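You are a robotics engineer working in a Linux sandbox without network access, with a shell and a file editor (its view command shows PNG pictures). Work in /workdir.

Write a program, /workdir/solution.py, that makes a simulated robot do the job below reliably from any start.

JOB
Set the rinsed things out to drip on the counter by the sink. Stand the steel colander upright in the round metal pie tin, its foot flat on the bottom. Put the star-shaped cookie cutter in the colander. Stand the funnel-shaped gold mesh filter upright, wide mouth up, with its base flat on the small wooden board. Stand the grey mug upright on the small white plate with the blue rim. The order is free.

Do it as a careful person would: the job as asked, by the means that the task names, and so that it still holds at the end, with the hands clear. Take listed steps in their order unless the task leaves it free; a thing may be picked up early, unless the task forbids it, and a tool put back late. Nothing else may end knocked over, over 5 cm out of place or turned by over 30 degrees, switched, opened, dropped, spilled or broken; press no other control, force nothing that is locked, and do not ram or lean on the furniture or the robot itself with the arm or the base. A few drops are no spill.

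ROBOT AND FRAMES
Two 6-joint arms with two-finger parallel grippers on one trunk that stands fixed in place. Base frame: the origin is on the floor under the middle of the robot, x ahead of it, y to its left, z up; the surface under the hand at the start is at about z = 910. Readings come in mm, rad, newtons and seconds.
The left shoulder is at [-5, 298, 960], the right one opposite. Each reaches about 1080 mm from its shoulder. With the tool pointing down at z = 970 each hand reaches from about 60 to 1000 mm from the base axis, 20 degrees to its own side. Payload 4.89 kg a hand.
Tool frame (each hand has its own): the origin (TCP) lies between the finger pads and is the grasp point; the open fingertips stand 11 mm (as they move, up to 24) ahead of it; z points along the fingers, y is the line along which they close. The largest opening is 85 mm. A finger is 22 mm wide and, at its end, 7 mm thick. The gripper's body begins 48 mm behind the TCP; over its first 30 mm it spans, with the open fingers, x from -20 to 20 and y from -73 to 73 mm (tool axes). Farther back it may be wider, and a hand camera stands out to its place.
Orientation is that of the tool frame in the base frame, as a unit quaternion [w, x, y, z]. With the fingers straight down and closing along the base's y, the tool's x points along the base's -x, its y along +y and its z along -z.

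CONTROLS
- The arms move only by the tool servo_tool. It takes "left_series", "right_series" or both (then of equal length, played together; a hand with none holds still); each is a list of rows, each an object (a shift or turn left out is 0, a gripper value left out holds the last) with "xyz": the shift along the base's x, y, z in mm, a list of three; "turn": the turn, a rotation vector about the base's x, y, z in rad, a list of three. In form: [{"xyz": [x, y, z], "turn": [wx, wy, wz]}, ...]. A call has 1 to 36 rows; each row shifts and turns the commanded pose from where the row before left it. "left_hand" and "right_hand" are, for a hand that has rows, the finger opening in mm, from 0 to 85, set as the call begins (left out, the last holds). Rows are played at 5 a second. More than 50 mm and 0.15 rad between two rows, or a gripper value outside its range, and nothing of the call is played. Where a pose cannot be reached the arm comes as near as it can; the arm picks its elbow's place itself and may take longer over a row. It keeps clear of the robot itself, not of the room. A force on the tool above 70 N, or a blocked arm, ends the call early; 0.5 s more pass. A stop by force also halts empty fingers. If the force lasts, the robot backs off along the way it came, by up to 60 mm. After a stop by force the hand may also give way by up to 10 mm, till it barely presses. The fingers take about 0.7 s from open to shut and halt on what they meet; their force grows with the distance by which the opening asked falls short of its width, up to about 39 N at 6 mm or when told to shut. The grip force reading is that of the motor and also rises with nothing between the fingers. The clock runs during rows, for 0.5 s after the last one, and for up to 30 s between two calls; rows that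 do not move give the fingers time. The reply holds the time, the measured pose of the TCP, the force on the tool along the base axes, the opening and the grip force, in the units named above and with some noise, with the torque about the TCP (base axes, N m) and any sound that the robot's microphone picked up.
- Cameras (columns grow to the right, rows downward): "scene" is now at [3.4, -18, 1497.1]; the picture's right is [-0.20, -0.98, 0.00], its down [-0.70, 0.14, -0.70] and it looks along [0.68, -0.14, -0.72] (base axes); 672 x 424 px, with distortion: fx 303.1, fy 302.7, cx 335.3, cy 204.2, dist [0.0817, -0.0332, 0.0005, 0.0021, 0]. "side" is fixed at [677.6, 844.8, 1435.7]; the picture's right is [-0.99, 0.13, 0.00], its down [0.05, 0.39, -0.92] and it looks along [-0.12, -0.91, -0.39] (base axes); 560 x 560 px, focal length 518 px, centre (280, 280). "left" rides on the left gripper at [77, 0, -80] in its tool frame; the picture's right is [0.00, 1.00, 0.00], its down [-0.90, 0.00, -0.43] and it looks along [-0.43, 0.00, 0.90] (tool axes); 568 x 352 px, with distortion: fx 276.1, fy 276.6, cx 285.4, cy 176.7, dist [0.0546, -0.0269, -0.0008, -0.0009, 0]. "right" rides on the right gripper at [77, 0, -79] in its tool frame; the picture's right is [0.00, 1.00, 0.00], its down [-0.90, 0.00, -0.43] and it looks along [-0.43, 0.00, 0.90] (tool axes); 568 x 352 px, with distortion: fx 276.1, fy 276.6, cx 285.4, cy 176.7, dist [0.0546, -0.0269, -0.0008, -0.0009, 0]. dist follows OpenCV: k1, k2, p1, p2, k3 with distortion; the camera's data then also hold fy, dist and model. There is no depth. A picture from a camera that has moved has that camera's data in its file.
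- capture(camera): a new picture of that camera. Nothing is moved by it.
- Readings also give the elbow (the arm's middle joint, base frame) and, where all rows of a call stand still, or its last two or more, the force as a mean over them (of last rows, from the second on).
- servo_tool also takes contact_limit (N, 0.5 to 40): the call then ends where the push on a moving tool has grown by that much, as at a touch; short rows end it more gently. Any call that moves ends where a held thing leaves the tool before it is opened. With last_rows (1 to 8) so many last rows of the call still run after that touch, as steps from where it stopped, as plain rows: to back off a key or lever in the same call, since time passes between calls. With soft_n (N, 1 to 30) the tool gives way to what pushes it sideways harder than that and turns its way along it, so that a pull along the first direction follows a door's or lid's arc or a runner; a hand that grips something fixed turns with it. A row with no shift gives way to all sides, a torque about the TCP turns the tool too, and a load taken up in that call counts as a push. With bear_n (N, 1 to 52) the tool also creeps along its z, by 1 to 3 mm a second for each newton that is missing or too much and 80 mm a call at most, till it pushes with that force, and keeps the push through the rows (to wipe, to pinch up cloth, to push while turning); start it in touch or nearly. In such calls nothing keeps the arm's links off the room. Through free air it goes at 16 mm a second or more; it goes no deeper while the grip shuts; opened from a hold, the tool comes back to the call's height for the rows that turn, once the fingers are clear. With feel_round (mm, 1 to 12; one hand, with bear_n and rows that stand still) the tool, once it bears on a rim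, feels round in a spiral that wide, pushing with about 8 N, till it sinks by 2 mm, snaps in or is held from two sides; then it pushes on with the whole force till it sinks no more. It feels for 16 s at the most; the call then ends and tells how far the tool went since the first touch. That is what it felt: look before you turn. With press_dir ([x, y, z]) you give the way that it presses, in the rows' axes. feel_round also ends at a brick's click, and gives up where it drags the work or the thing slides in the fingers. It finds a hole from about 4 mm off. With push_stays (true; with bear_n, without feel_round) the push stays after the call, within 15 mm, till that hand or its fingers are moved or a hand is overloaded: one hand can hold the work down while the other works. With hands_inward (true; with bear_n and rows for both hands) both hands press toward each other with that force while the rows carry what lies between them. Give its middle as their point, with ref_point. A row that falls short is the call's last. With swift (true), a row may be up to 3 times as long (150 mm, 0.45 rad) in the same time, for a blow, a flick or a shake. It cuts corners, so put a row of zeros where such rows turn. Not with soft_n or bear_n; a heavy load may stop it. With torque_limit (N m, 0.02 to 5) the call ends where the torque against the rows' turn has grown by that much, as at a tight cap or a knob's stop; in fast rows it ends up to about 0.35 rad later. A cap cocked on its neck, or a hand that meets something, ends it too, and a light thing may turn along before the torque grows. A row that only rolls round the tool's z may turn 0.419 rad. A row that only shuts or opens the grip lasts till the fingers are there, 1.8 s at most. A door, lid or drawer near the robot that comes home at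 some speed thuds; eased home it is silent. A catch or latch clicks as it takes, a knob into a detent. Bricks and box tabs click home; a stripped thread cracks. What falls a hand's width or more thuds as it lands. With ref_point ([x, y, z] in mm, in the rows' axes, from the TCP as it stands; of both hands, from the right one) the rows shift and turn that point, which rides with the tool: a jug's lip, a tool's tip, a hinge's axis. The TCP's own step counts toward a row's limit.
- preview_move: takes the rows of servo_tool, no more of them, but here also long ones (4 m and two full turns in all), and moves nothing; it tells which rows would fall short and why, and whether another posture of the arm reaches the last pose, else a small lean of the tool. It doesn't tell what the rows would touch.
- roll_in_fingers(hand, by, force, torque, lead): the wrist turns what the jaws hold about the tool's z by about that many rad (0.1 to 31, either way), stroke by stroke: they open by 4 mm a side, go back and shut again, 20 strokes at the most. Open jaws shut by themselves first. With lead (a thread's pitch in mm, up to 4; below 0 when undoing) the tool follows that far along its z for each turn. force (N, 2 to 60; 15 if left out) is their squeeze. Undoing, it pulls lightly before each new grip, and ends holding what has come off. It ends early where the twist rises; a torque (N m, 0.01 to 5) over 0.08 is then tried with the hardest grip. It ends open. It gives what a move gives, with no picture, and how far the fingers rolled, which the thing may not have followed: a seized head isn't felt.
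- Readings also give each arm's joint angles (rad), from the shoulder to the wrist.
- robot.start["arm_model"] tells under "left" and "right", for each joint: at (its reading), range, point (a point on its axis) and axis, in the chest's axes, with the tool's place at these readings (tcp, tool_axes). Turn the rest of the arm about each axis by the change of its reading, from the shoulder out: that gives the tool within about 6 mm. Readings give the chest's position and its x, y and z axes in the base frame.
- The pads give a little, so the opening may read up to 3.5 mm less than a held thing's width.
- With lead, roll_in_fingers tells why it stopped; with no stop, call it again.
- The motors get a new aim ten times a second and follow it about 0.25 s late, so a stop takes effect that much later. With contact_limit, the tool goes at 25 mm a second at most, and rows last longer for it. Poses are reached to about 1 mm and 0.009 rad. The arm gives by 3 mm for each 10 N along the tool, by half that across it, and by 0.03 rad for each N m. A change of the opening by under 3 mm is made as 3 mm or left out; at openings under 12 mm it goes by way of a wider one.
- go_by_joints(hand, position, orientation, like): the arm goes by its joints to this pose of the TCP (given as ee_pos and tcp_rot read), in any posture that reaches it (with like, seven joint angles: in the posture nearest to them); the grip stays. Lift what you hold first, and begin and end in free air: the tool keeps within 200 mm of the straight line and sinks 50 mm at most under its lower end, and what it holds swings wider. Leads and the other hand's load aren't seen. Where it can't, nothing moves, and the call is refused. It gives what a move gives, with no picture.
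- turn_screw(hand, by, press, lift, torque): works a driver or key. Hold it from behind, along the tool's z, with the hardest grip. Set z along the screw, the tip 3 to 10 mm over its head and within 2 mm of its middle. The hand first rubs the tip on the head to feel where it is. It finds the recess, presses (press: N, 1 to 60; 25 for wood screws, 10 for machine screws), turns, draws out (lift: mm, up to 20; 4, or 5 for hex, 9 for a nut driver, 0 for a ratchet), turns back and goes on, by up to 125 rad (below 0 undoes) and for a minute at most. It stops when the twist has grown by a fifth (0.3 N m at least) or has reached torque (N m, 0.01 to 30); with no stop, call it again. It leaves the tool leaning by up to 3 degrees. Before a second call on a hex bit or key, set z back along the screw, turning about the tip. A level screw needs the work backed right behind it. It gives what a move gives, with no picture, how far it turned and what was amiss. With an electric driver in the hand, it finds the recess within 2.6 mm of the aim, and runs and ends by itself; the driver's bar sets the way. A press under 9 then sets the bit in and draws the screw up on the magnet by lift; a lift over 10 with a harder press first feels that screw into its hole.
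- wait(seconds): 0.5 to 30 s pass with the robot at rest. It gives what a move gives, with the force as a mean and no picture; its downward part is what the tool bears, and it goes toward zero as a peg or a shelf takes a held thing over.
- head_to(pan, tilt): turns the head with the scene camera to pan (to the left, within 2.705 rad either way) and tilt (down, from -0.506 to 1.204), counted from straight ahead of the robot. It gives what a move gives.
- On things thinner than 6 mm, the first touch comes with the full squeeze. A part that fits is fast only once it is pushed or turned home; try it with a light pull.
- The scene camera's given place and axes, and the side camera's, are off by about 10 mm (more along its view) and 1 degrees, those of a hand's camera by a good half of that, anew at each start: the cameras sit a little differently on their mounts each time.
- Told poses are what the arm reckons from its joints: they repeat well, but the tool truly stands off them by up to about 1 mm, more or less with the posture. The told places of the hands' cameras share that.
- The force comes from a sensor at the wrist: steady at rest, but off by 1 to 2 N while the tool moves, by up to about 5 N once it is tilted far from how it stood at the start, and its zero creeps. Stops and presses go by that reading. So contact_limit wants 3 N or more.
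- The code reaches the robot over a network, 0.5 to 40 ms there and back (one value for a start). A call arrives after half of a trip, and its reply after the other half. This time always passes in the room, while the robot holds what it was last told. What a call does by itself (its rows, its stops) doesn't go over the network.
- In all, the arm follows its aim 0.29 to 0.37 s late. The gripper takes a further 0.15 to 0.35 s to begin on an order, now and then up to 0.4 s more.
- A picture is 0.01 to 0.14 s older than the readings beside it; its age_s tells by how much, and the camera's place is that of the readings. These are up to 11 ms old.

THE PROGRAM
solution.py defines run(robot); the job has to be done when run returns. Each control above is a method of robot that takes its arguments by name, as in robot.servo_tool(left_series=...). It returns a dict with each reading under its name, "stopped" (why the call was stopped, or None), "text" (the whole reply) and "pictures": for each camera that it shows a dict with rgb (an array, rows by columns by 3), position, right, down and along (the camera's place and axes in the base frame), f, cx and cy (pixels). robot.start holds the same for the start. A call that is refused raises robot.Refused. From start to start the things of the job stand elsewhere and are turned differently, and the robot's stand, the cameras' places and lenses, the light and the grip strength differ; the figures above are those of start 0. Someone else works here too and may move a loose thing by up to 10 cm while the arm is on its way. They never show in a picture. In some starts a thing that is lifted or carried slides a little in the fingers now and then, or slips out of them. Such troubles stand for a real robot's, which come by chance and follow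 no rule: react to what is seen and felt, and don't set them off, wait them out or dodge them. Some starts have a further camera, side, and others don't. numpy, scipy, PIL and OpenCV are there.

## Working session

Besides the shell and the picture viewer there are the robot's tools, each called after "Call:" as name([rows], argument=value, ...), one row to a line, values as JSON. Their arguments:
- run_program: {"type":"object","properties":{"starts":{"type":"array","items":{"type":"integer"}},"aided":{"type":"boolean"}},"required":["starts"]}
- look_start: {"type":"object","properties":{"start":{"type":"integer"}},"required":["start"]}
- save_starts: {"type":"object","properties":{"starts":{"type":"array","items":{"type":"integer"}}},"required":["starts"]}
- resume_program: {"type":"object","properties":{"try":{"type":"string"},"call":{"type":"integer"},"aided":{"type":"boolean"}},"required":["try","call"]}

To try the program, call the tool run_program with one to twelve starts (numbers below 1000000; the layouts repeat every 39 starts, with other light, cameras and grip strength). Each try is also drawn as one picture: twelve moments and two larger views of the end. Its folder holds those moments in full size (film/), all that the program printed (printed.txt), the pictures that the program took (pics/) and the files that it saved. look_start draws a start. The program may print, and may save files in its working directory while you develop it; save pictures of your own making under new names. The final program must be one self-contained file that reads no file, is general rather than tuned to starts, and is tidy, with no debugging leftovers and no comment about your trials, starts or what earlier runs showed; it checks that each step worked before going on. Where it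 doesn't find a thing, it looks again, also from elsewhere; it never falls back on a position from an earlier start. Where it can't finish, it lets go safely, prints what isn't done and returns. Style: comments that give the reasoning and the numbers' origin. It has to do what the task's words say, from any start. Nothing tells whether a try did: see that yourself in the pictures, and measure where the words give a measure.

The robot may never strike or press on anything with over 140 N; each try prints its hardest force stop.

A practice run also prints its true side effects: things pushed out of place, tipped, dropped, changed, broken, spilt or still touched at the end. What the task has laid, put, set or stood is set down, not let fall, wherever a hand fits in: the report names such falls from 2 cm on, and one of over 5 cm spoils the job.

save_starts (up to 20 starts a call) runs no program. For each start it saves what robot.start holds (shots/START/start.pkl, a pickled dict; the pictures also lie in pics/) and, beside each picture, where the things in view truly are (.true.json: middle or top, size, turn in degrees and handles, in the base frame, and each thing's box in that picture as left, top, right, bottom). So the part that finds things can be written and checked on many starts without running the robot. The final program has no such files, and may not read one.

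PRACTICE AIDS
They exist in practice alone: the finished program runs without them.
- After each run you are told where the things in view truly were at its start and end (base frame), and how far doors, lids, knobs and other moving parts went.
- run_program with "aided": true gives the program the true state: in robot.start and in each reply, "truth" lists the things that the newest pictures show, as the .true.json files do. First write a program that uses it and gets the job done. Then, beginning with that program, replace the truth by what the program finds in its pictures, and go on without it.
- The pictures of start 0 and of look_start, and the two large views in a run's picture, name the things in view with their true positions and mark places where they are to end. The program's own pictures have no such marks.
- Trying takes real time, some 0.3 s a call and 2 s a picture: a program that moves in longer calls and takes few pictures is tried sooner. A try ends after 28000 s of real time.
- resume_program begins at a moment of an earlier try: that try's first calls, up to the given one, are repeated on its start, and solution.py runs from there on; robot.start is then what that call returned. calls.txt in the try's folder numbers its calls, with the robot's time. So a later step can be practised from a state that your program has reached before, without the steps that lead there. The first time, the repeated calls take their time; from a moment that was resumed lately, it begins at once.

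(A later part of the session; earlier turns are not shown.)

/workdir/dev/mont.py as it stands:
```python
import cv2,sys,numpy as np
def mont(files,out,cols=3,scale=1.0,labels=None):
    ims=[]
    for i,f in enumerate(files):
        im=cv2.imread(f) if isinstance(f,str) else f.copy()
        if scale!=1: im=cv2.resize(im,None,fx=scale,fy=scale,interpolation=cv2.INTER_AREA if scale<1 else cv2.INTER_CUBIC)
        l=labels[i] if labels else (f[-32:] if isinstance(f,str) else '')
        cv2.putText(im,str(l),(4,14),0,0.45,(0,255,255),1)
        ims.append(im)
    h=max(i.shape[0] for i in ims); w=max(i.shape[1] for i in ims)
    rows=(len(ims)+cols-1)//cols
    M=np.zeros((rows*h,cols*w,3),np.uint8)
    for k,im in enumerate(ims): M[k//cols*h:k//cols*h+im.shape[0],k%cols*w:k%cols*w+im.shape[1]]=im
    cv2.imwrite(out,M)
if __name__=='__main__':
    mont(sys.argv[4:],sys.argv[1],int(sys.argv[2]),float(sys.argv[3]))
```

View /workdir/dev/m1.png

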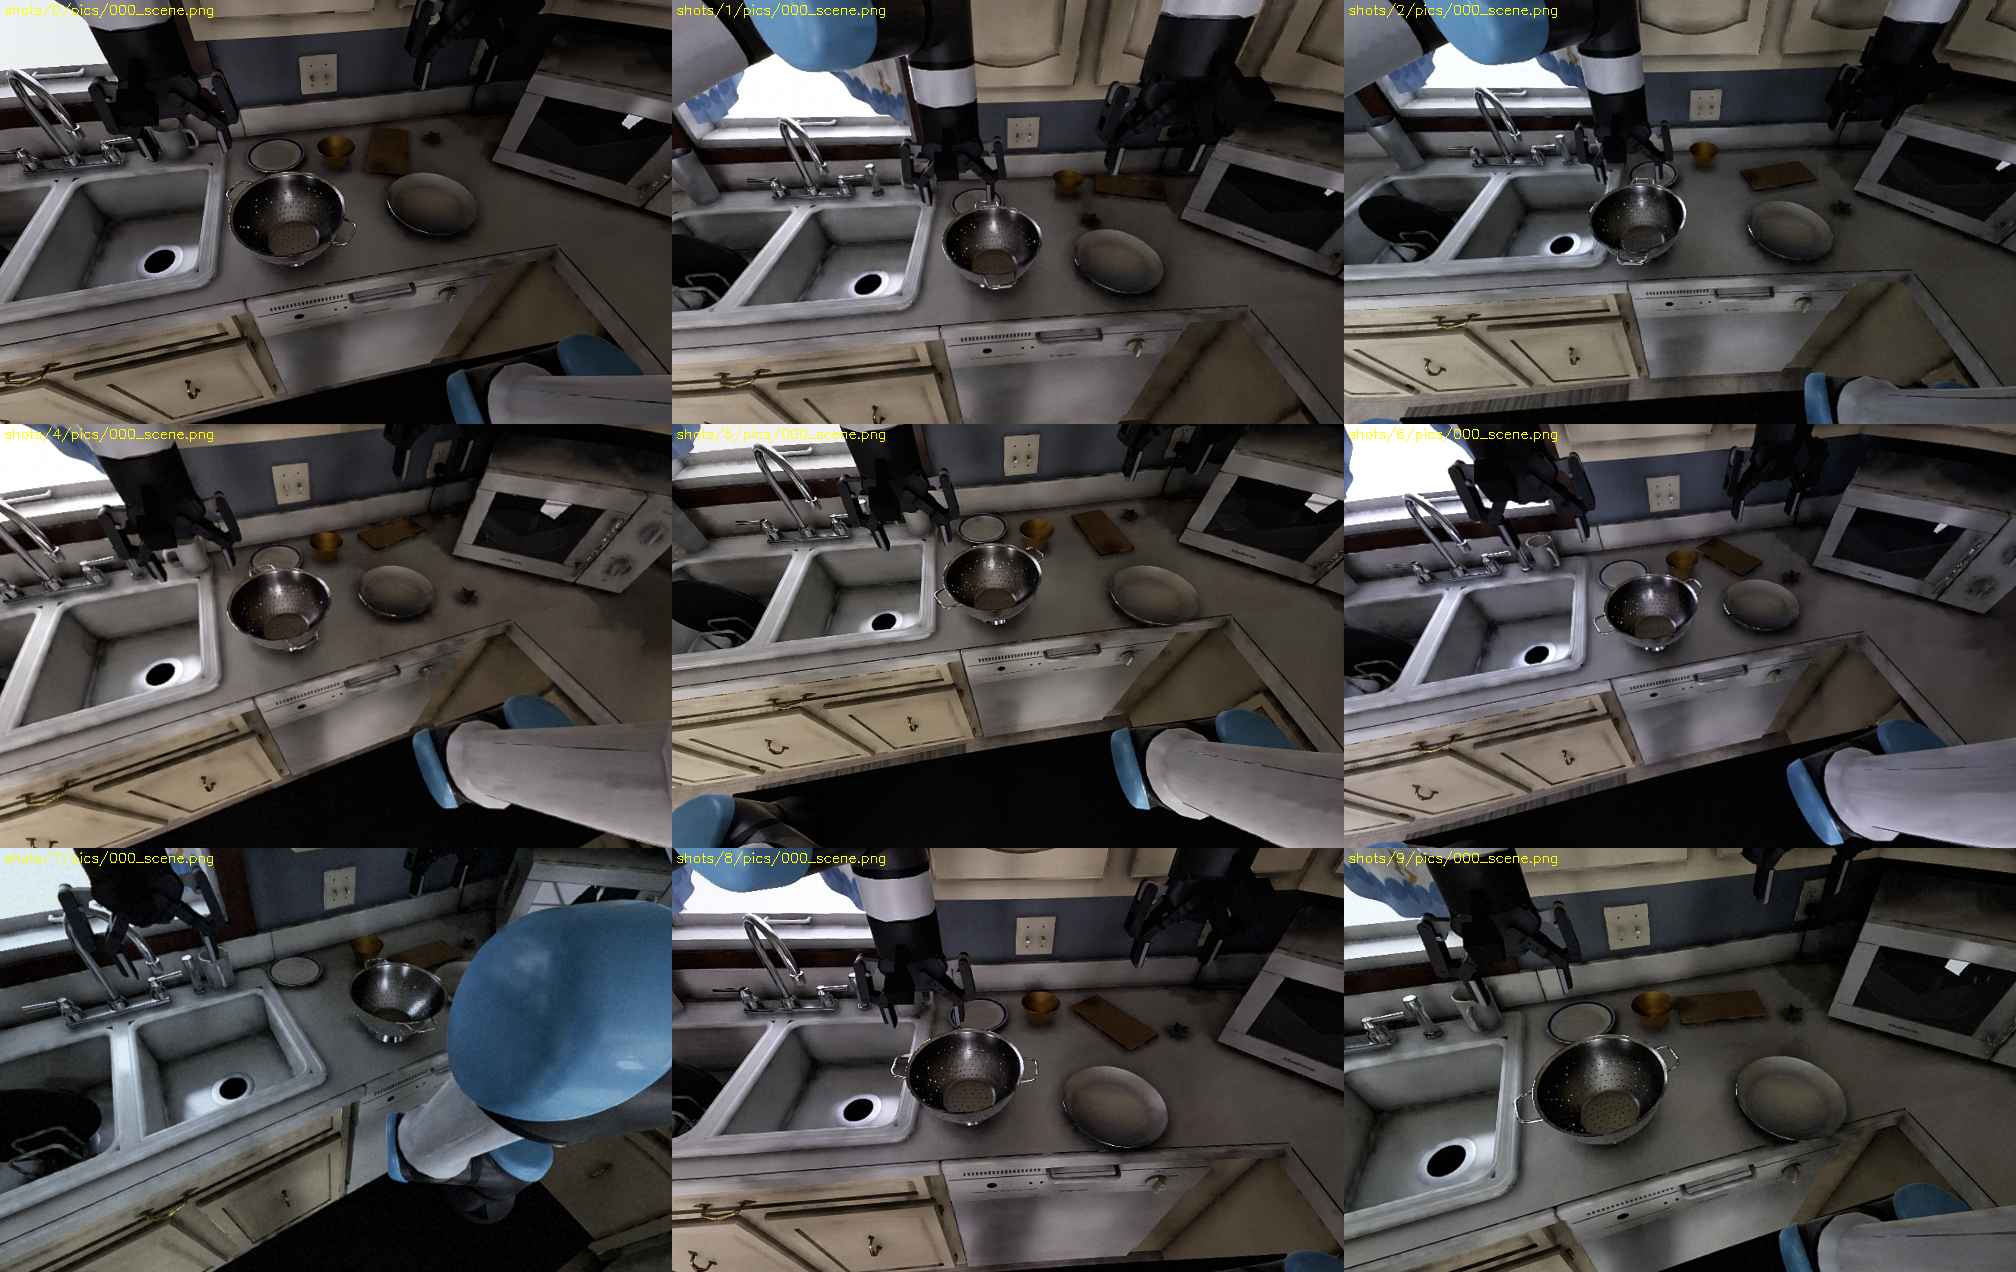

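```bash
cd /workdir; cat shots/7/pics/*.true.json | head -c 3000; echo; cat > dev/summ.py <<'E'
import pickle,json,glob,os
import numpy as np
for s in range(40):
    if not os.path.exists(f'shots/{s}/start.pkl'): continue
    T={}
    for f in glob.glob(f'shots/{s}/pics/*.true.json'):
        for t in json.load(open(f))['things']: T[t['name']]=t
    st=pickle.load(open(f'shots/{s}/start.pkl','rb'))
    print(s, ' | '.join(f"{n.split()[-1][:4]} {t['centre'][0]:.0f},{t['centre'][1]:.0f} y{t['yaw']:.0f}"+(f" T{t['tilt']}" if t.get('tilt') else '') for n,t in sorted(T.items()) if 'yaw' in t), len(T))
    print('     ', np.round(st['left_ee_pos']),np.round(st['right_ee_pos']),st['head pan, tilt'], len(st['pictures']), st['pictures']['scene']['rgb'].shape, st['pictures']['scene']['f'],st['pictures']['left']['rgb'].shape, st['pictures']['left']['f'])
E
python3 dev/summ.py
```

```text
{"time_s": 0.0, "things": [{"name": "mesh filter cone", "centre": [771.0, -570.0, 945.0], "size": [112.0, 107.0, 69.0], "yaw": -80.0, "tilt": 0, "foot_top_z": [910.0, 979.0], "box": [-5, 272, 37, 327]}, {"name": "small board", "centre": [700.0, -770.0, 916.0], "size": [120.0, 240.0, 12.0], "yaw": 0.0, "tilt": 0, "foot_top_z": [910.0, 922.0]}, {"name": "colander", "centre": [464.0, -466.0, 972.0], "size": [300.0, 236.0, 125.0], "yaw": 171.0, "tilt": 0, "foot_top_z": [910.0, 1035.0], "handles": [[319.0, -442.0, 1031.0], [609.0, -490.0, 1031.0]], "box": [-5, 99, 56, 247]}, {"name": "pie tin", "centre": [490.0, -770.0, 927.0], "size": [220.0, 209.0, 34.0], "yaw": -90.0, "tilt": 0, "foot_top_z": [910.0, 944.0]}, {"name": "star cookie cutter", "centre": [686.0, -949.0, 920.0], "size": [55.0, 58.0, 20.0], "yaw": -161.0, "tilt": 0, "foot_top_z": [910.0, 930.0]}, {"name": "grey mug", "centre": [845.0, -104.0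, 969.0], "size": [117.0, 78.0, 95.0], "yaw": -180.0, "tilt": 0, "foot_top_z": [921.0, 1016.0], "handles": [[794.0, -104.0, 975.0]], "box": [223, 301, 266, 354]}, {"name": "side plate", "centre": [820.0, -331.0, 918.0], "size": [163.0, 163.0, 17.0], "yaw": 77.0, "tilt": 0, "foot_top_z": [910.0, 927.0], "box": [99, 270, 184, 327]}, {"name": "glass cabinet left door", "centre": [624.0, -474.0, 1677.0], "handles": [[589.0, -474.0, 1643.0]], "moves": "turns", "axis": [0.0, 0.0, -1.0], "pivot": [623.0, -323.0, 1335.0], "now": 0.0, "shut_open": [0.0, 105.0]}, {"name": "faucet spout", "centre": [789.0, 111.0, 1135.0], "handles": [[774.0, 96.0, 1209.0]], "moves": "turns", "axis": [0.0, 0.0, -1.0], "pivot": [845.0, 170.0, 921.0], "now": 0.0, "shut_open": [0.0, 95.0], "box": [314, 323, 393, 354]}]}{"time_s": 0.0, "things": [{"name": "mesh filter cone", "centre": [771.0, -570.0, 945.0], "size": [112.0, 107.0, 69.0], "yaw": -80.0, "tilt": 0, "foot_top_z": [910.0, 979.0], "box": [209, 253, 270, 309]}, {"name": "small board", "centre": [700.0, -770.0, 916.0], "size": [120.0, 240.0, 12.0], "yaw": 0.0, "tilt": 0, "foot_top_z": [910.0, 922.0], "box": [64, 209, 205, 262]}, {"name": "colander", "centre": [464.0, -466.0, 972.0], "size": [300.0, 236.0, 125.0], "yaw": 171.0, "tilt": 0, "foot_top_z": [910.0, 1035.0], "handles": [[319.0, -442.0, 1031.0], [609.0, -490.0, 1031.0]], "box": [198, -2, 405, 239]}, {"name": "pie tin", "centre": [490.0, -770.0, 927.0], "size": [220.0, 209.0, 34.0], "yaw": -90.0, "tilt": 0, "foot_top_z": [910.0, 944.0], "box": [18, 56, 173, 199]}, {"name": "star cookie cutter", "centre": [686.0, -949.0, 920.0], "size": [55.0, 58.0, 20.0], "yaw": -161.0, "tilt": 0, "foot_top_z": [910.0, 930.0], "box": [21, 218, 61, 248]}, {"name": "grey mug", "centre": [845.0, -104.0, 969.0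], "size": [117.0, 78.0, 95.0], "yaw": -180.0, "tilt": 0, "foot_top_z": [921.0, 1016.0], "handles": [[794.0, -104.0, 975.0]], "box": [473, 287, 501, 312]}, {"name": "side plate", "centre": [820.0, -331.0, 918.0], "size": [163.0, 163.0, 17.0], "yaw": 77.0, "tilt": 0, "foot_top_z": [91
0 cola 445,-13 y51 | mug 859,283 y-103 | cone 720,-169 y-91 | tin 490,-370 y-90 | plat 792,7 y-109 | boar 754,-344 y67 | cutt 780,-504 y143 7
      [ 375.  101. 1253.] [ 389. -270. 1309.] [-0.197, 0.799] 4 (424, 672, 3) 303.1 (352, 568, 3) 276.1
1 cola 523,-27 y-175 | mug 894,218 y110 | cone 856,-306 y20 | tin 514,-350 y170 | plat 810,17 y35 | boar 871,-542 y162 | cutt 691,-344 y168 7
      [ 387.   27. 1252.] [ 319. -222. 1338.] [-0.094, 0.653] 4 (424, 672, 3) 285.5 (352, 568, 3) 276.1
2 cola 488,68 y-3 | mug 894,222 y110 | cone 873,-148 y-88 | tin 505,-341 y14 | plat 802,43 y-92 | boar 779,-408 y12 | cutt 593,-545 y-148 7
      [ 384.   56. 1225.] [ 439. -349. 1280.] [-0.042, 0.726] 4 (424, 672, 3) 266.6 (352, 568, 3) 276.1
4 cola 483,-63 y-170 | mug 844,167 y110 | cone 765,-266 y-85 | tin 517,-398 y67 | plat 798,-97 y-11 | boar 833,-549 y-166 | cutt 435,-596 y-151 7
      [ 385.   52. 1225.] [ 368. -300. 1325.] [-0.337, 0.853] 4 (424, 672, 3) 268.0 (352, 568, 3) 276.1
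5 cola 502,-53 y118 | mug 894,181 y110 | cone 750,-220 y-90 | tin 459,-478 y-175 | plat 871,-53 y-178 | boar 790,-460 y97 | cutt 862,-588 y19 7
      [ 381.   71. 1226.] [ 374. -291. 1303.] [-0.127, 0.916] 4 (424, 672, 3) 270.4 (352, 568, 3) 276.1
6 cola 500,-35 y110 | mug 895,280 y-140 | cone 750,-170 y-90 | tin 525,-362 y14 | plat 789,33 y-112 | boar 820,-362 y-60 | cutt 640,-533 y-90 7
      [ 374.  101. 1305.] [ 409. -240. 1287.] [-0.199, 0.862] 4 (424, 672, 3) 264.9 (352, 568, 3) 276.1
7 cola 464,-466 y171 | mug 845,-104 y-180 | cone 771,-570 y-80 | tin 490,-770 y-90 | plat 820,-331 y77 | boar 700,-770 y0 | cutt 686,-949 y-161 9
      [ 387.  -23. 1278.] [ 433. -483. 1275.] [-0.49, 0.848] 4 (424, 672, 3) 303.4 (352, 568, 3) 276.1
8 cola 465,43 y-96 | mug 827,207 y-95 | cone 762,-161 y-2 | tin 424,-275 y86 | plat 787,21 y163 | boar 743,-375 y-60 | cutt 679,-546 y-85 7
      [ 379.   83. 1226.] [ 397. -260. 1299.] [-0.082, 0.763] 4 (424, 672, 3) 318.9 (352, 568, 3) 276.1
9 cola 426,-17 y101 | mug 791,250 y178 | cone 693,-173 y180 | tin 357,-382 y-91 | plat 744,13 y-31 | boar 707,-368 y-8 | cutt 617,-547 y-87 9
      [ 386.   44. 1267.] [ 370. -296. 1354.] [-0.288, 0.789] 4 (424, 672, 3) 340.7 (352, 568, 3) 276.1
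10 cola 448,-104 y-79 | mug 844,239 y110 | cone 724,-178 y140 | tin 428,-459 y174 | plat 811,36 y-11 | boar 770,-341 y-90 | cutt 662,-546 y48 8
      [ 388.   22. 1273.] [ 406. -386. 1279.] [-0.283, 0.922] 4 (424, 672, 3) 278.6 (352, 568, 3) 276.1
11 cola 542,-124 y-95 | mug 844,247 y110 | cone 773,-221 y-100 | tin 427,-536 y86 | plat 815,33 y13 | boar 802,-411 y-92 | cutt 775,-529 y-64 7
      [ 385.   44. 1253.] [ 356. -313. 1330.] [-0.26, 0.658] 4 (424, 672, 3) 351.5 (352, 568, 3) 276.1
12 cola 454,-87 y176 | mug 844,233 y110 | cone 719,-152 y-8 | tin 407,-359 y-6 | plat 737,44 y11 | boar 701,-446 y-89 | cutt 511,-552 y-111 8
      [ 383.   63. 1301.] [ 375. -290. 1334.] [-0.106, 0.815] 4 (424, 672, 3) 283.6 (352, 568, 3) 276.1
13 cola 448,-42 y-94 | mug 844,181 y110 | cone 700,-220 y-90 | tin 489,-477 y177 | plat 753,-28 y24 | boar 831,-525 y-177 | cutt 676,-594 y-151 7
      [ 386.   41. 1226.] [ 327. -343. 1346.] [-0.133, 0.918] 4 (424, 672, 3) 288.3 (352, 568, 3) 276.1
14 cola 526,-138 y-83 | mug 898,106 y80 | cone 792,-301 y-97 | tin 540,-520 y-90 | plat 795,-102 y71 | boar 817,-566 y-78 | cutt 440,-690 y-166 7
      [ 388.  -20. 1258.] [ 435. -502. 1248.] [-0.48, 0.864] 4 (424, 672, 3) 266.4 (352, 568, 3) 276.1
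15 cola 507,-15 y75 | mug 894,235 y110 | cone 750,-170 y-90 | tin 479,-436 y-5 | plat 795,-16 y91 | boar 855,-546 y178 | cutt 775,-336 y-52 7
      [ 380.   77. 1226.] [ 392. -267. 1292.] [-0.131, 0.857] 4 (424, 672, 3) 299.3 (352, 568, 3) 276.1
16 cola 425,-31 y-91 | mug 825,262 y-90 T2 | cone 777,-169 y75 | tin 490,-370 y-90 | plat 752,14 y-91 | boar 759,-507 y152 | cutt 590,-533 y-90 7
      [ 381.   76. 1226.] [ 319. -221. 1316.] [-0.276, 0.949] 4 (424, 672, 3) 297.0 (352, 568, 3) 276.1
17 cola 551,-279 y120 | mug 944,19 y110 | cone 890,-407 y76 | tin 516,-602 y-174 | plat 885,-201 y-94 | boar 877,-729 y-36 | cutt 697,-690 y-19 7
      [ 387.  -26. 1226.] [ 368. -424. 1317.] [-0.403, 0.653] 4 (424, 672, 3) 267.1 (352, 568, 3) 276.1
18 cola 440,-5 y-90 | mug 847,267 y-1 | cone 708,-153 y-177 | tin 490,-370 y-90 | plat 823,28 y102 | boar 807,-309 y90 | cutt 785,-543 y-165 7
      [ 382.   71. 1226.] [ 376. -288. 1325.] [-0.159, 0.709] 4 (424, 672, 3) 298.0 (352, 568, 3) 276.1
19 cola 415,-11 y110 | mug 793,240 y-120 | cone 736,-141 y2 | tin 364,-352 y64 | plat 766,12 y-1 | boar 771,-404 y-154 | cutt 505,-547 y-82 7
      [ 377.   94. 1226.] [ 374. -290. 1327.] [-0.243, 0.874] 4 (424, 672, 3) 312.2 (352, 568, 3) 276.1
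20 cola 479,-122 y-1 | mug 902,107 y110 | cone 687,-368 y136 | tin 468,-488 y-8 | plat 790,-116 y-13 | boar 752,-638 y155 | cutt 448,-673 y159 7
      [ 388.  -17. 1226.] [ 299. -368. 1338.] [-0.337, 0.827] 4 (424, 672, 3) 333.2 (352, 568, 3) 276.1
21 cola 455,-87 y7 | mug 844,223 y110 | cone 794,-159 y-19 | tin 490,-370 y-90 | plat 823,35 y-89 | boar 780,-482 y132 | cutt 590,-533 y-90 7
      [ 385.   50. 1267.] [ 385. -277. 1291.] [-0.119, 0.925] 4 (424, 672, 3) 292.9 (352, 568, 3) 276.1
22 cola 454,34 y-98 | mug 844,224 y110 | cone 685,-145 y-174 | tin 448,-435 y121 | plat 778,22 y-2 | boar 678,-497 y177 | cutt 829,-481 y35 7
      [ 377.   89. 1261.] [ 437. -351. 1253.] [-0.286, 0.864] 4 (424, 672, 3) 269.5 (352, 568, 3) 276.1
23 cola 427,-70 y-102 | mug 857,207 y110 | cone 791,-309 y134 | tin 482,-382 y83 | plat 832,-32 y-118 | boar 774,-547 y-90 | cutt 478,-592 y-142 8
      [ 388.   14. 1226.] [ 436. -472. 1254.] [-0.127, 0.831] 4 (424, 672, 3) 276.9 (352, 568, 3) 276.1
24 cola 477,-16 y-89 | mug 836,289 y81 | cone 721,-136 y89 | tin 418,-463 y-72 | plat 731,29 y-6 | boar 761,-353 y112 | cutt 613,-541 y60 8
      [ 387.   24. 1226.] [ 432. -356. 1278.] [-0.325, 0.878] 4 (424, 672, 3) 301.4 (352, 568, 3) 276.1
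25 cola 456,9 y-116 | mug 846,273 y166 | cone 723,-129 y94 | tin 407,-381 y174 | plat 828,45 y84 | boar 778,-514 y74 | cutt 596,-514 y-8 7
      [ 383.   62. 1281.] [ 374. -291. 1295.] [-0.222, 0.817] 4 (424, 672, 3) 335.1 (352, 568, 3) 276.1
26 cola 446,-2 y-91 | mug 840,240 y-78 | cone 727,-236 y16 | tin 410,-429 y-93 | plat 750,10 y134 | boar 769,-486 y-126 | cutt 591,-430 y175 7
      [ 379.   82. 1258.] [ 324. -212. 1333.] [-0.26, 0.918] 4 (424, 672, 3) 284.6 (352, 568, 3) 276.1
27 cola 558,-76 y105 | mug 894,171 y110 | cone 889,-364 y-76 | tin 444,-588 y87 | plat 868,-73 y-7 | boar 750,-420 y0 | cutt 788,-590 y81 7
      [ 384.   56. 1226.] [ 336. -335. 1346.] [-0.377, 0.775] 4 (424, 672, 3) 314.0 (352, 568, 3) 276.1
28 cola 617,-520 y-8 | mug 990,-159 y106 | cone 850,-620 y-90 | tin 624,-789 y7 | plat 967,-396 y-33 | boar 885,-830 y23 | cutt 692,-996 y170 7
      [ 388.   -7. 1294.] [ 340. -446. 1281.] [-0.483, 0.637] 4 (424, 672, 3) 333.0 (352, 568, 3) 276.1
29 cola 594,-79 y-86 | mug 944,122 y110 | cone 828,-273 y19 | tin 564,-448 y99 | plat 839,-68 y9 | boar 833,-614 y43 | cutt 574,-634 y-8 7
      [ 385.   51. 1226.] [ 374. -417. 1297.] [-0.305, 0.635] 4 (424, 672, 3) 295.5 (352, 568, 3) 276.1
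30 cola 500,-63 y77 | mug 897,285 y140 | cone 750,-170 y-90 | tin 516,-463 y-52 | plat 825,1 y82 | boar 750,-370 y0 | cutt 863,-538 y-133 7
      [ 387.   29. 1226.] [ 454. -328. 1263.] [-0.351, 0.723] 4 (424, 672, 3) 262.7 (352, 568, 3) 276.1
31 cola 493,-35 y122 | mug 894,216 y110 | cone 786,-186 y28 | tin 452,-389 y-6 | plat 846,16 y-165 | boar 824,-419 y163 | cutt 671,-440 y-43 7
      [ 382.   63. 1269.] [ 319. -221. 1354.] [-0.058, 0.815] 4 (424, 672, 3) 273.7 (352, 568, 3) 276.1
32 cola 399,9 y167 | mug 794,222 y110 | cone 661,-214 y21 | tin 427,-340 y88 | plat 745,-45 y93 | boar 669,-447 y0 | cutt 511,-547 y-101 8
      [ 383.   60. 1225.] [ 415. -376. 1295.] [-0.105, 0.761] 4 (424, 672, 3) 276.4 (352, 568, 3) 276.1
33 cola 429,-75 y73 | mug 852,196 y-107 | cone 703,-271 y-73 | tin 440,-397 y1 | plat 767,-8 y163 | boar 788,-474 y-69 | cutt 556,-597 y-52 7
      [ 383.   58. 1226.] [ 382. -280. 1287.] [-0.164, 0.939] 4 (424, 672, 3) 287.7 (352, 568, 3) 276.1
34 cola 417,-45 y-10 | mug 794,234 y110 | cone 692,-160 y167 | tin 351,-331 y88 | plat 680,10 y-90 | boar 709,-355 y-121 | cutt 634,-541 y98 7
      [ 386.   38. 1226.] [ 316. -225. 1331.] [-0.19, 0.836] 4 (424, 672, 3) 290.2 (352, 568, 3) 276.1
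35 cola 454,-12 y-167 | mug 834,232 y-106 | cone 696,-235 y5 | tin 411,-346 y7 | plat 824,-40 y-91 | boar 751,-465 y161 | cutt 585,-400 y125 7
      [ 386.   40. 1226.] [ 359. -309. 1316.] [-0.145, 0.86] 4 (424, 672, 3) 296.0 (352, 568, 3) 276.1
36 cola 394,-90 y-172 | mug 794,257 y110 | cone 678,-183 y89 | tin 440,-370 y-90 | plat 714,36 y-1 | boar 724,-395 y41 | cutt 436,-535 y135 8
      [ 380.   77. 1226.] [ 417. -374. 1293.] [-0.068, 0.862] 4 (424, 672, 3) 290.8 (352, 568, 3) 276.1
37 cola 481,-37 y172 | mug 895,243 y-50 | cone 762,-154 y-16 | tin 573,-361 y-101 | plat 765,67 y7 | boar 848,-392 y-173 | cutt 523,-546 y-159 7
      [ 457.  127. 1226.] [ 472. -302. 1264.] [-0.073, 0.906] 4 (424, 672, 3) 286.1 (352, 568, 3) 276.1
38 cola 429,-25 y-99 | mug 840,294 y-2 | cone 733,-180 y159 | tin 521,-330 y1 | plat 719,71 y95 | boar 840,-441 y-166 | cutt 397,-507 y107 7
      [ 387.   32. 1247.] [ 330. -205. 1304.] [-0.15, 0.878] 4 (424, 672, 3) 293.2 (352, 568, 3) 276.1
39 cola 445,-13 y51 | mug 859,283 y-103 | cone 720,-169 y-91 | tin 490,-370 y-90 | plat 792,7 y-109 | boar 754,-344 y67 | cutt 780,-504 y143 7
      [ 385.   48. 1296.] [ 383. -279. 1306.] [0.016, 0.805] 4 (424, 672, 3) 280.0 (352, 568, 3) 276.1
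```

```bash
cd /workdir; python3 dev/mont.py dev/m1.png 3 1 shots/{14,17,20,28,37,29,27,11,38}/pics/000_scene.png; python3 dev/mont.py dev/m2.png 3 1 shots/{7,28,1,2,18,24}/pics/000_side.png; python3 - <<'E'
import json,glob
seen=set()
for f in sorted(glob.glob('shots/*/pics/*.true.json')):
    for t in json.load(open(f))['things']:
        if 'yaw' not in t and (t['name'],f.split('/')[1]) not in seen:
            seen.add((t['name'],f.split('/')[1])); print(f,t)
E
```

```text
shots/10/pics/000_left.true.json {'name': 'microwave door', 'centre': [513.0, -754.0, 1051.0], 'handles': [[373.0, -819.0, 1051.0]], 'moves': 'turns', 'axis': [0.0, 0.0, -1.0], 'pivot': [624.0, -622.0, 1045.0], 'now': 0.0, 'shut_open': [0.0, 100.0]}
shots/12/pics/000_left.true.json {'name': 'glass cabinet right door', 'centre': [624.0, -421.0, 1677.0], 'handles': [[589.0, -421.0, 1643.0]], 'moves': 'turns', 'axis': [0.0, 0.0, 1.0], 'pivot': [623.0, -574.0, 1335.0], 'now': 0.0, 'shut_open': [0.0, 105.0]}
shots/23/pics/000_left.true.json {'name': 'microwave door', 'centre': [513.0, -804.0, 1051.0], 'handles': [[373.0, -869.0, 1051.0]], 'moves': 'turns', 'axis': [0.0, 0.0, -1.0], 'pivot': [624.0, -672.0, 1045.0], 'now': 0.0, 'shut_open': [0.0, 100.0]}
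shots/24/pics/000_left.true.json {'name': 'glass cabinet right door', 'centre': [624.0, -421.0, 1677.0], 'handles': [[589.0, -421.0, 1643.0]], 'moves': 'turns', 'axis': [0.0, 0.0, 1.0], 'pivot': [623.0, -574.0, 1335.0], 'now': 0.0, 'shut_open': [0.0, 105.0]}
shots/32/pics/000_left.true.json {'name': 'glass cabinet right door', 'centre': [574.0, -421.0, 1677.0], 'handles': [[539.0, -421.0, 1643.0]], 'moves': 'turns', 'axis': [0.0, 0.0, 1.0], 'pivot': [573.0, -574.0, 1335.0], 'now': 0.0, 'shut_open': [0.0, 105.0]}
shots/36/pics/000_left.true.json {'name': 'glass cabinet right door', 'centre': [574.0, -421.0, 1677.0], 'handles': [[539.0, -421.0, 1643.0]], 'moves': 'turns', 'axis': [0.0, 0.0, 1.0], 'pivot': [573.0, -574.0, 1335.0], 'now': 0.0, 'shut_open': [0.0, 105.0]}
shots/7/pics/000_left.true.json {'name': 'glass cabinet left door', 'centre': [624.0, -474.0, 1677.0], 'handles': [[589.0, -474.0, 1643.0]], 'moves': 'turns', 'axis': [0.0, 0.0, -1.0], 'pivot': [623.0, -323.0, 1335.0], 'now': 0.0, 'shut_open': [0.0, 105.0]}
shots/7/pics/000_left.true.json {'name': 'faucet spout', 'centre': [789.0, 111.0, 1135.0], 'handles': [[774.0, 96.0, 1209.0]], 'moves': 'turns', 'axis': [0.0, 0.0, -1.0], 'pivot': [845.0, 170.0, 921.0], 'now': 0.0, 'shut_open': [0.0, 95.0], 'box': [314, 323, 393, 354]}
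shots/9/pics/000_left.true.json {'name': 'glass cabinet right door', 'centre': [574.0, -421.0, 1677.0], 'handles': [[539.0, -421.0, 1643.0]], 'moves': 'turns', 'axis': [0.0, 0.0, 1.0], 'pivot': [573.0, -574.0, 1335.0], 'now': 0.0, 'shut_open': [0.0, 105.0]}
shots/9/pics/000_left.true.json {'name': 'glass cabinet left door', 'centre': [574.0, -74.0, 1677.0], 'handles': [[539.0, -74.0, 1643.0]], 'moves': 'turns', 'axis': [0.0, 0.0, -1.0], 'pivot': [573.0, 77.0, 1335.0], 'now': 0.0, 'shut_open': [0.0, 105.0]}
```

View /workdir/dev/m1.png

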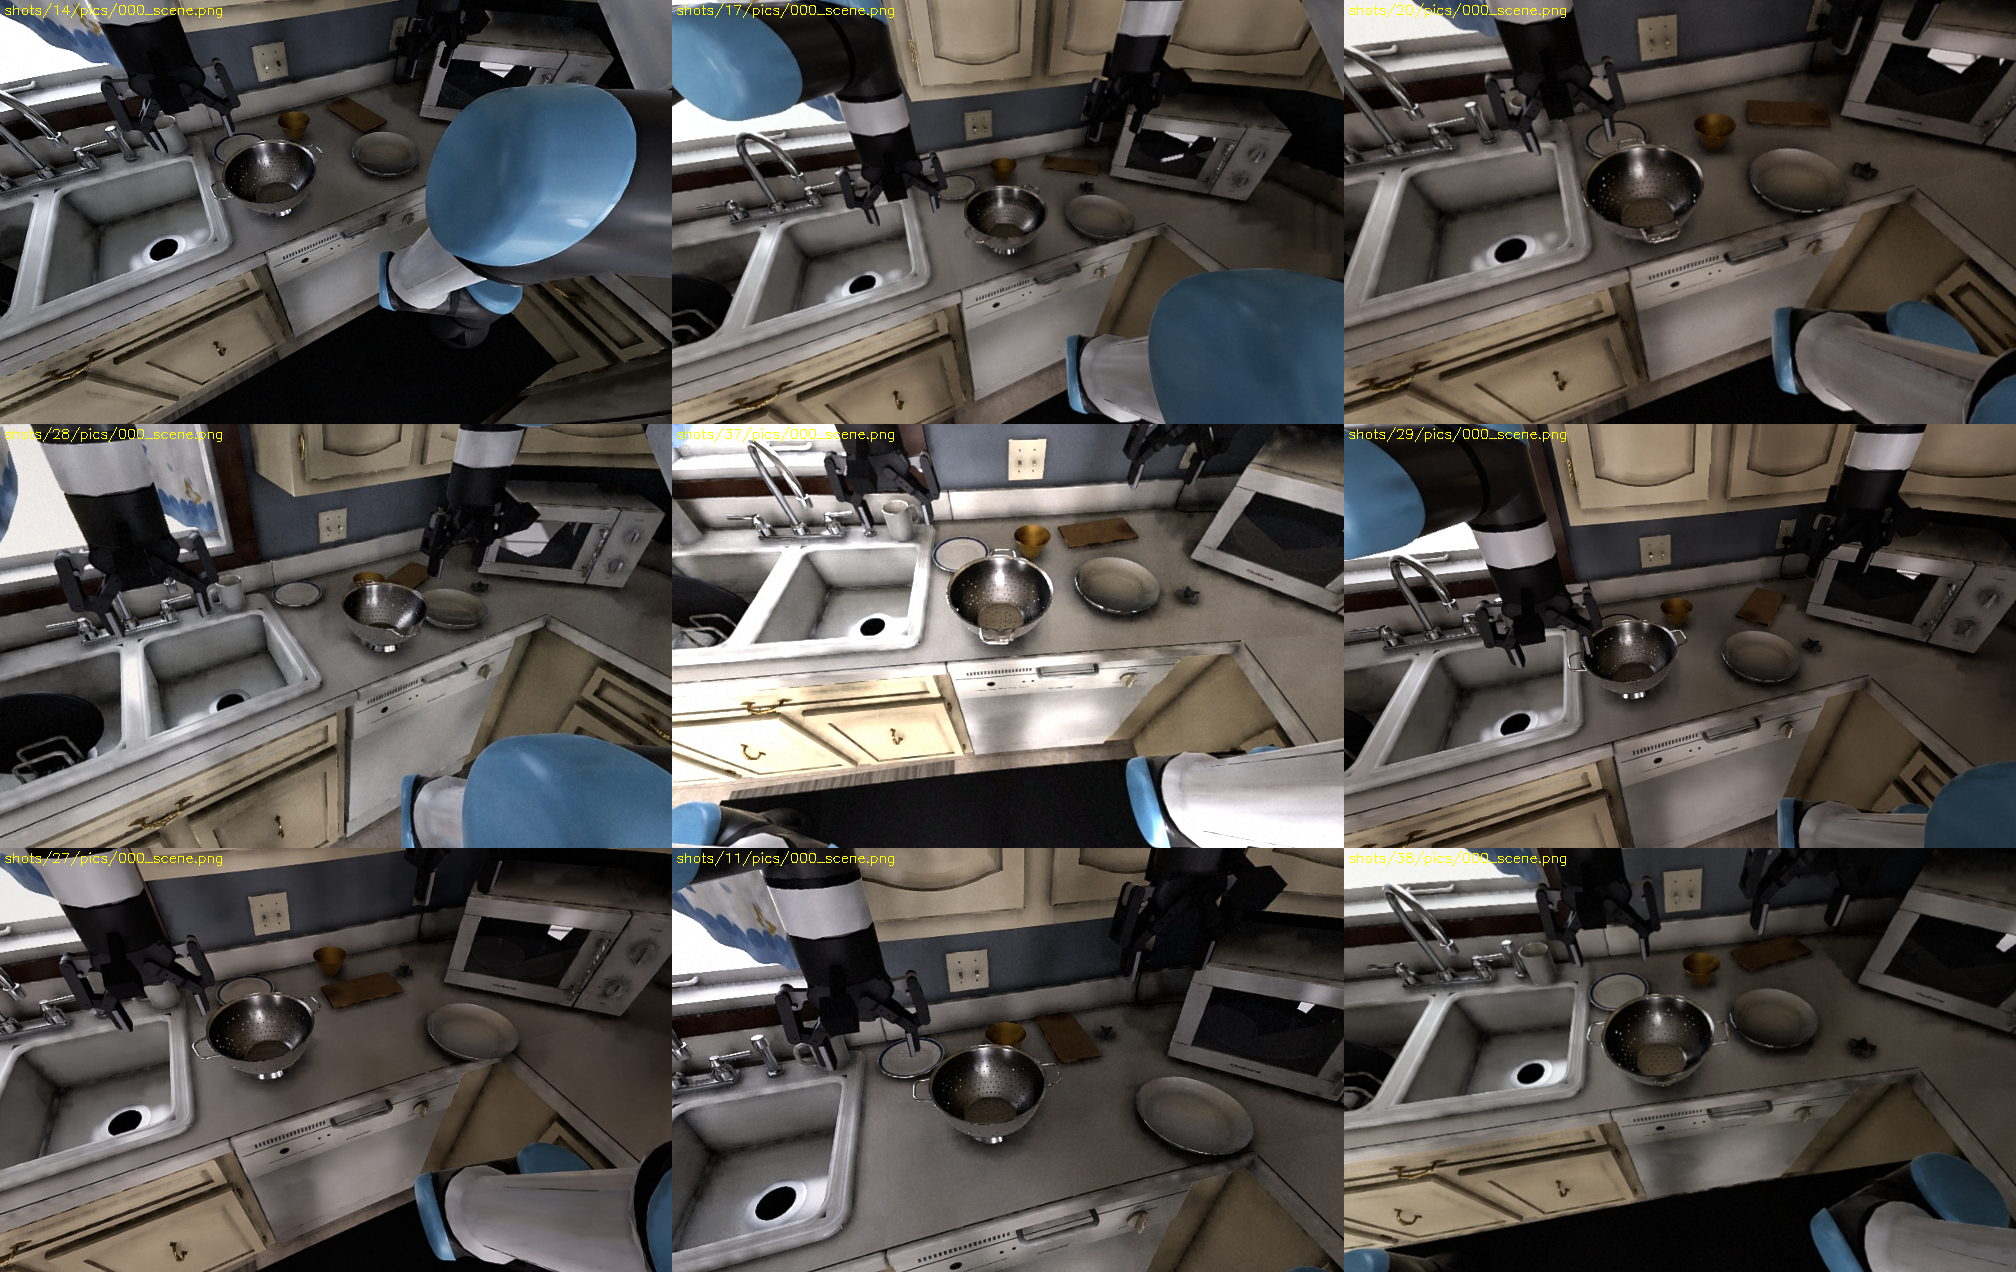

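View /workdir/dev/m2.png

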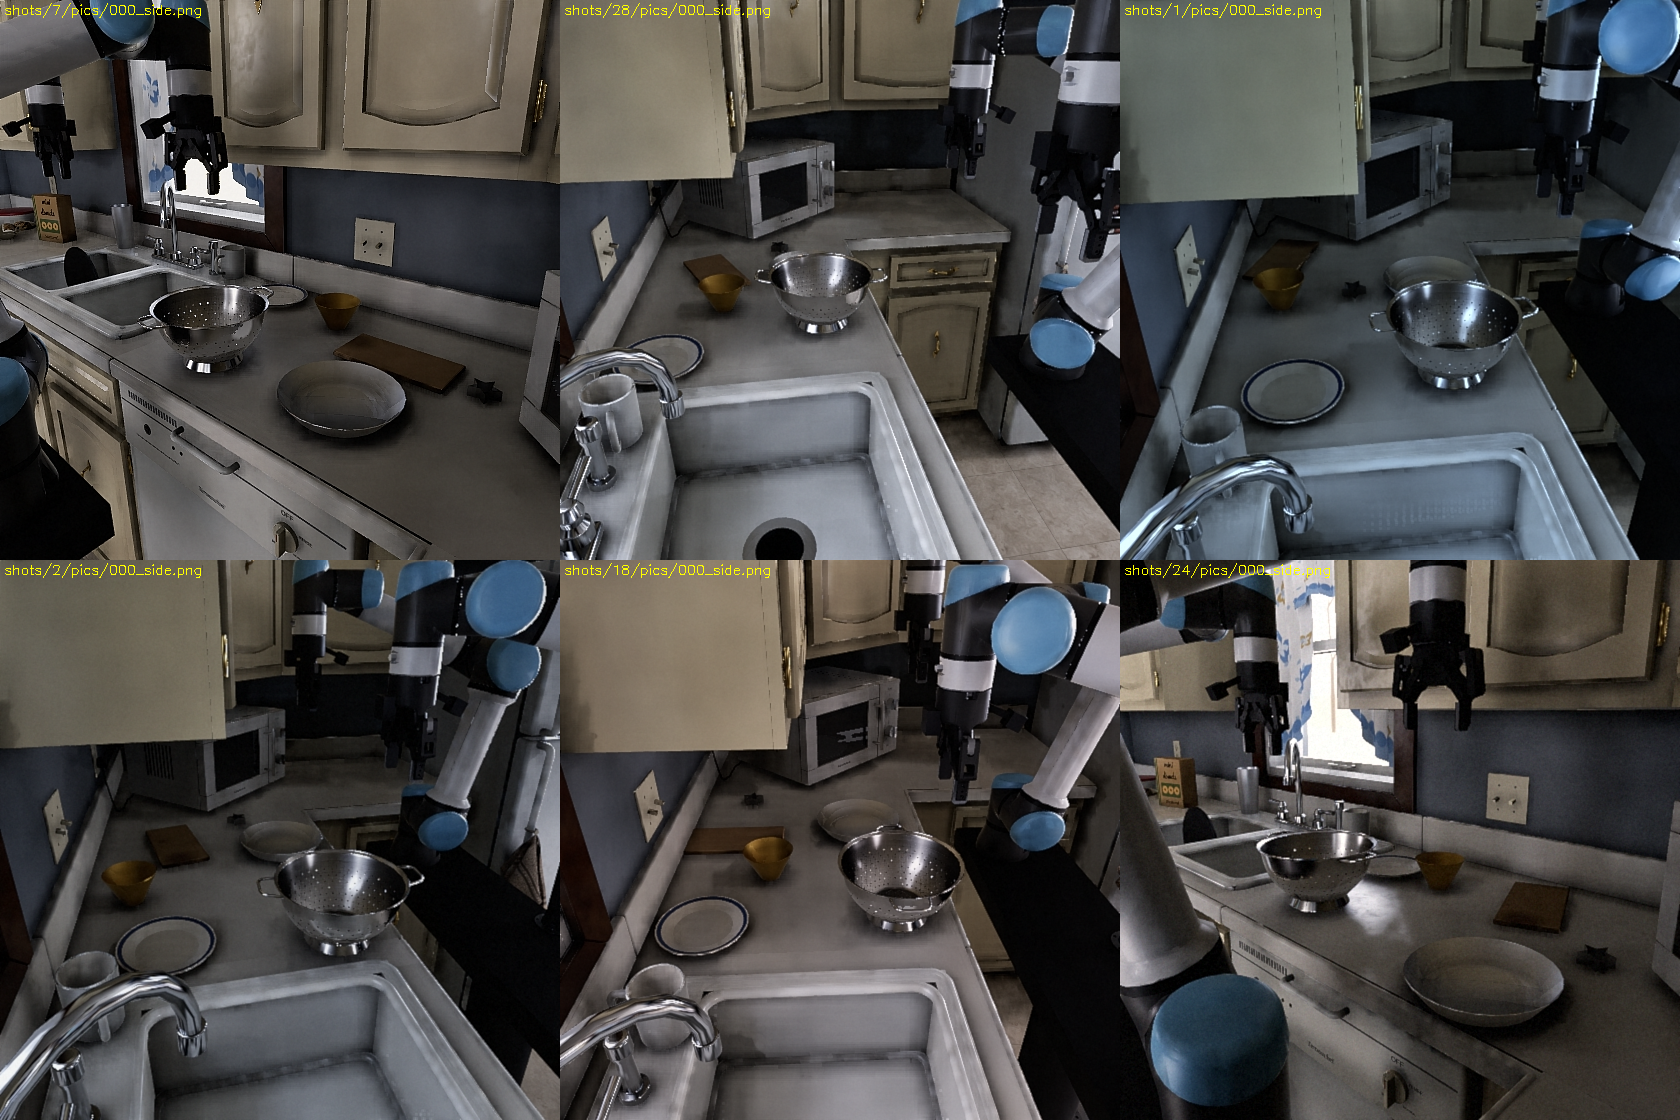

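```bash
cd /workdir; cat > dev/base.py <<'E'
import numpy as np, cv2, pickle, time
from scipy.spatial.transform import Rotation as Rot
SIDE={'left':-1.0,'right':1.0}
def unit(v):
    v=np.asarray(v,float); return v/np.linalg.norm(v,axis=-1,keepdims=True)
def quat_to_R(q): return Rot.from_quat([q[1],q[2],q[3],q[0]]).as_matrix()
def ik(hand,p,R):
    s=SIDE[hand]; p=np.asarray(p,float)
    z=R[...,2]; base=np.array([60,-420*s,960.])
    W=p-242*z; d=W-base
    rho=np.hypot(d[...,0],d[...,1])
    psi=np.arctan2(d[...,1],d[...,0])-s*np.arcsin(np.clip(134/rho,-1,1))
    f=np.stack([np.cos(psi),np.sin(psi),0*psi],-1); n=np.stack([-np.sin(psi),np.cos(psi),0*psi],-1)
    u=unit(np.cross(z,n))
    w1=d-100*u
    a=(w1*f).sum(-1); h=w1[...,2]
    c=(a*a+h*h-425**2-392**2)/(2*425*392)
    q3=np.arccos(np.clip(c,-1,1))
    q2=np.arctan2(a,h)-np.arctan2(392*np.sin(q3),425+392*np.cos(q3))
    phi=np.arctan2(-u[...,2],(u*f).sum(-1))
    q4=q2+q3-phi
    q5=np.arccos(np.clip((z*n).sum(-1)*s,-1,1))
    q6=s*np.arctan2(-(R[...,1]*u).sum(-1)*-1,-(R[...,0]*u).sum(-1))
    return np.stack([s*psi,q2,q3,q4,q5,q6],-1)
def tool_R(az,tilt,roll):
    """fingers lean by tilt from straight down toward azimuth az; roll 0: camera on the trailing (under) side"""
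    R0=np.diag([-1.,1,-1])
    return (Rot.from_euler('z',az)*Rot.from_euler('y',-tilt)).as_matrix()@R0@Rot.from_euler('z',roll).as_matrix()
class Bot:
    def __init__(s,robot): s.r=robot; s.st=robot.start; s.shots=[]
    def pose(s,h): return np.array(s.st[h+'_ee_pos'],float),quat_to_R(s.st[h+'_tcp_rot'])
    def move(s,h,p=None,R=None,step=40,astep=0.12,**kw):
        p0,R0=s.pose(h)
        p=p0 if p is None else np.asarray(p,float); R=R0 if R is None else R
        w=Rot.from_matrix(R@R0.T).as_rotvec(); d=p-p0
        n=max(1,int(np.ceil(max(np.linalg.norm(d)/step,np.linalg.norm(w)/astep))))
        rows=[{'xyz':(d/n).tolist(),'turn':(w/n).tolist()}]*n
        while rows:
            t=time.time()
            s.st=s.r.servo_tool(**{h+'_series':rows[:36]},**kw); rows=rows[36:]
            if s.st['stopped']: break
        p1,R1=s.pose(h)
        print('move',h,np.round(p),'err',np.round(p1-p,1),round(np.linalg.norm(Rot.from_matrix(R@R1.T).as_rotvec()),3),'F',s.st[h+'_contact_force'],'w',s.st[h+'_width'],s.st['stopped'],list(s.st.get('pictures',{})),'t',s.st['t'],'real %.1f'%(time.time()-t))
        return s.st
    def shot(s,cam,tag=''):
        t=time.time()
        r=s.r.capture(camera=cam); p=dict(r['pictures'][cam]); p['cam']=cam; p['tag']=tag; p['truth']=r.get('truth')
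        if cam in SIDE: p['tcp']=s.pose(cam); p['width']=s.st[cam+'_width']
        s.shots.append(p); print('shot',len(s.shots)-1,cam,tag,'real %.1f'%(time.time()-t)); return p
    def save(s): pickle.dump(s.shots,open('shots.pkl','wb'))
E
python3 - <<'E'
import sys; sys.path.insert(0,'dev')
from base import *
for s in (0,7,28):
    st=pickle.load(open(f'shots/{s}/start.pkl','rb'))
    for h in SIDE:
        print(h,np.round(ik(h,st[h+'_ee_pos'],quat_to_R(st[h+'_tcp_rot'])),3),st[h+'_joint angles'])
E
python3 dev/mont.py dev/m1.png 3 1.2 shots/{0,7,28}/pics/000_left.png shots/{0,7,28}/pics/000_right.png
```

```text
left [ 0.488 -0.114  1.392  1.279  1.571  0.488] [0.487, -0.113, 0.0, 1.393, 1.279, 1.571, 0.487]
right [ 0.047 -0.266  1.357  1.089  1.571  0.045] [0.047, -0.267, 0.0, 1.358, 1.089, 1.571, 0.045]
left [0.69  0.16  1.046 1.208 1.572 0.688] [0.689, 0.159, 0.0, 1.047, 1.208, 1.573, 0.688]
right [-0.529 -0.262  1.45   1.19   1.57  -0.529] [-0.529, -0.26, 0.0, 1.449, 1.189, 1.571, -0.529]
left [0.664 0.145 1.019 1.162 1.57  0.666] [0.663, 0.145, 0.0, 1.019, 1.162, 1.571, 0.665]
right [-0.588 -0.482  1.557  1.074  1.574 -0.588] [-0.588, -0.483, 0.0, 1.557, 1.075, 1.573, -0.588]
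```

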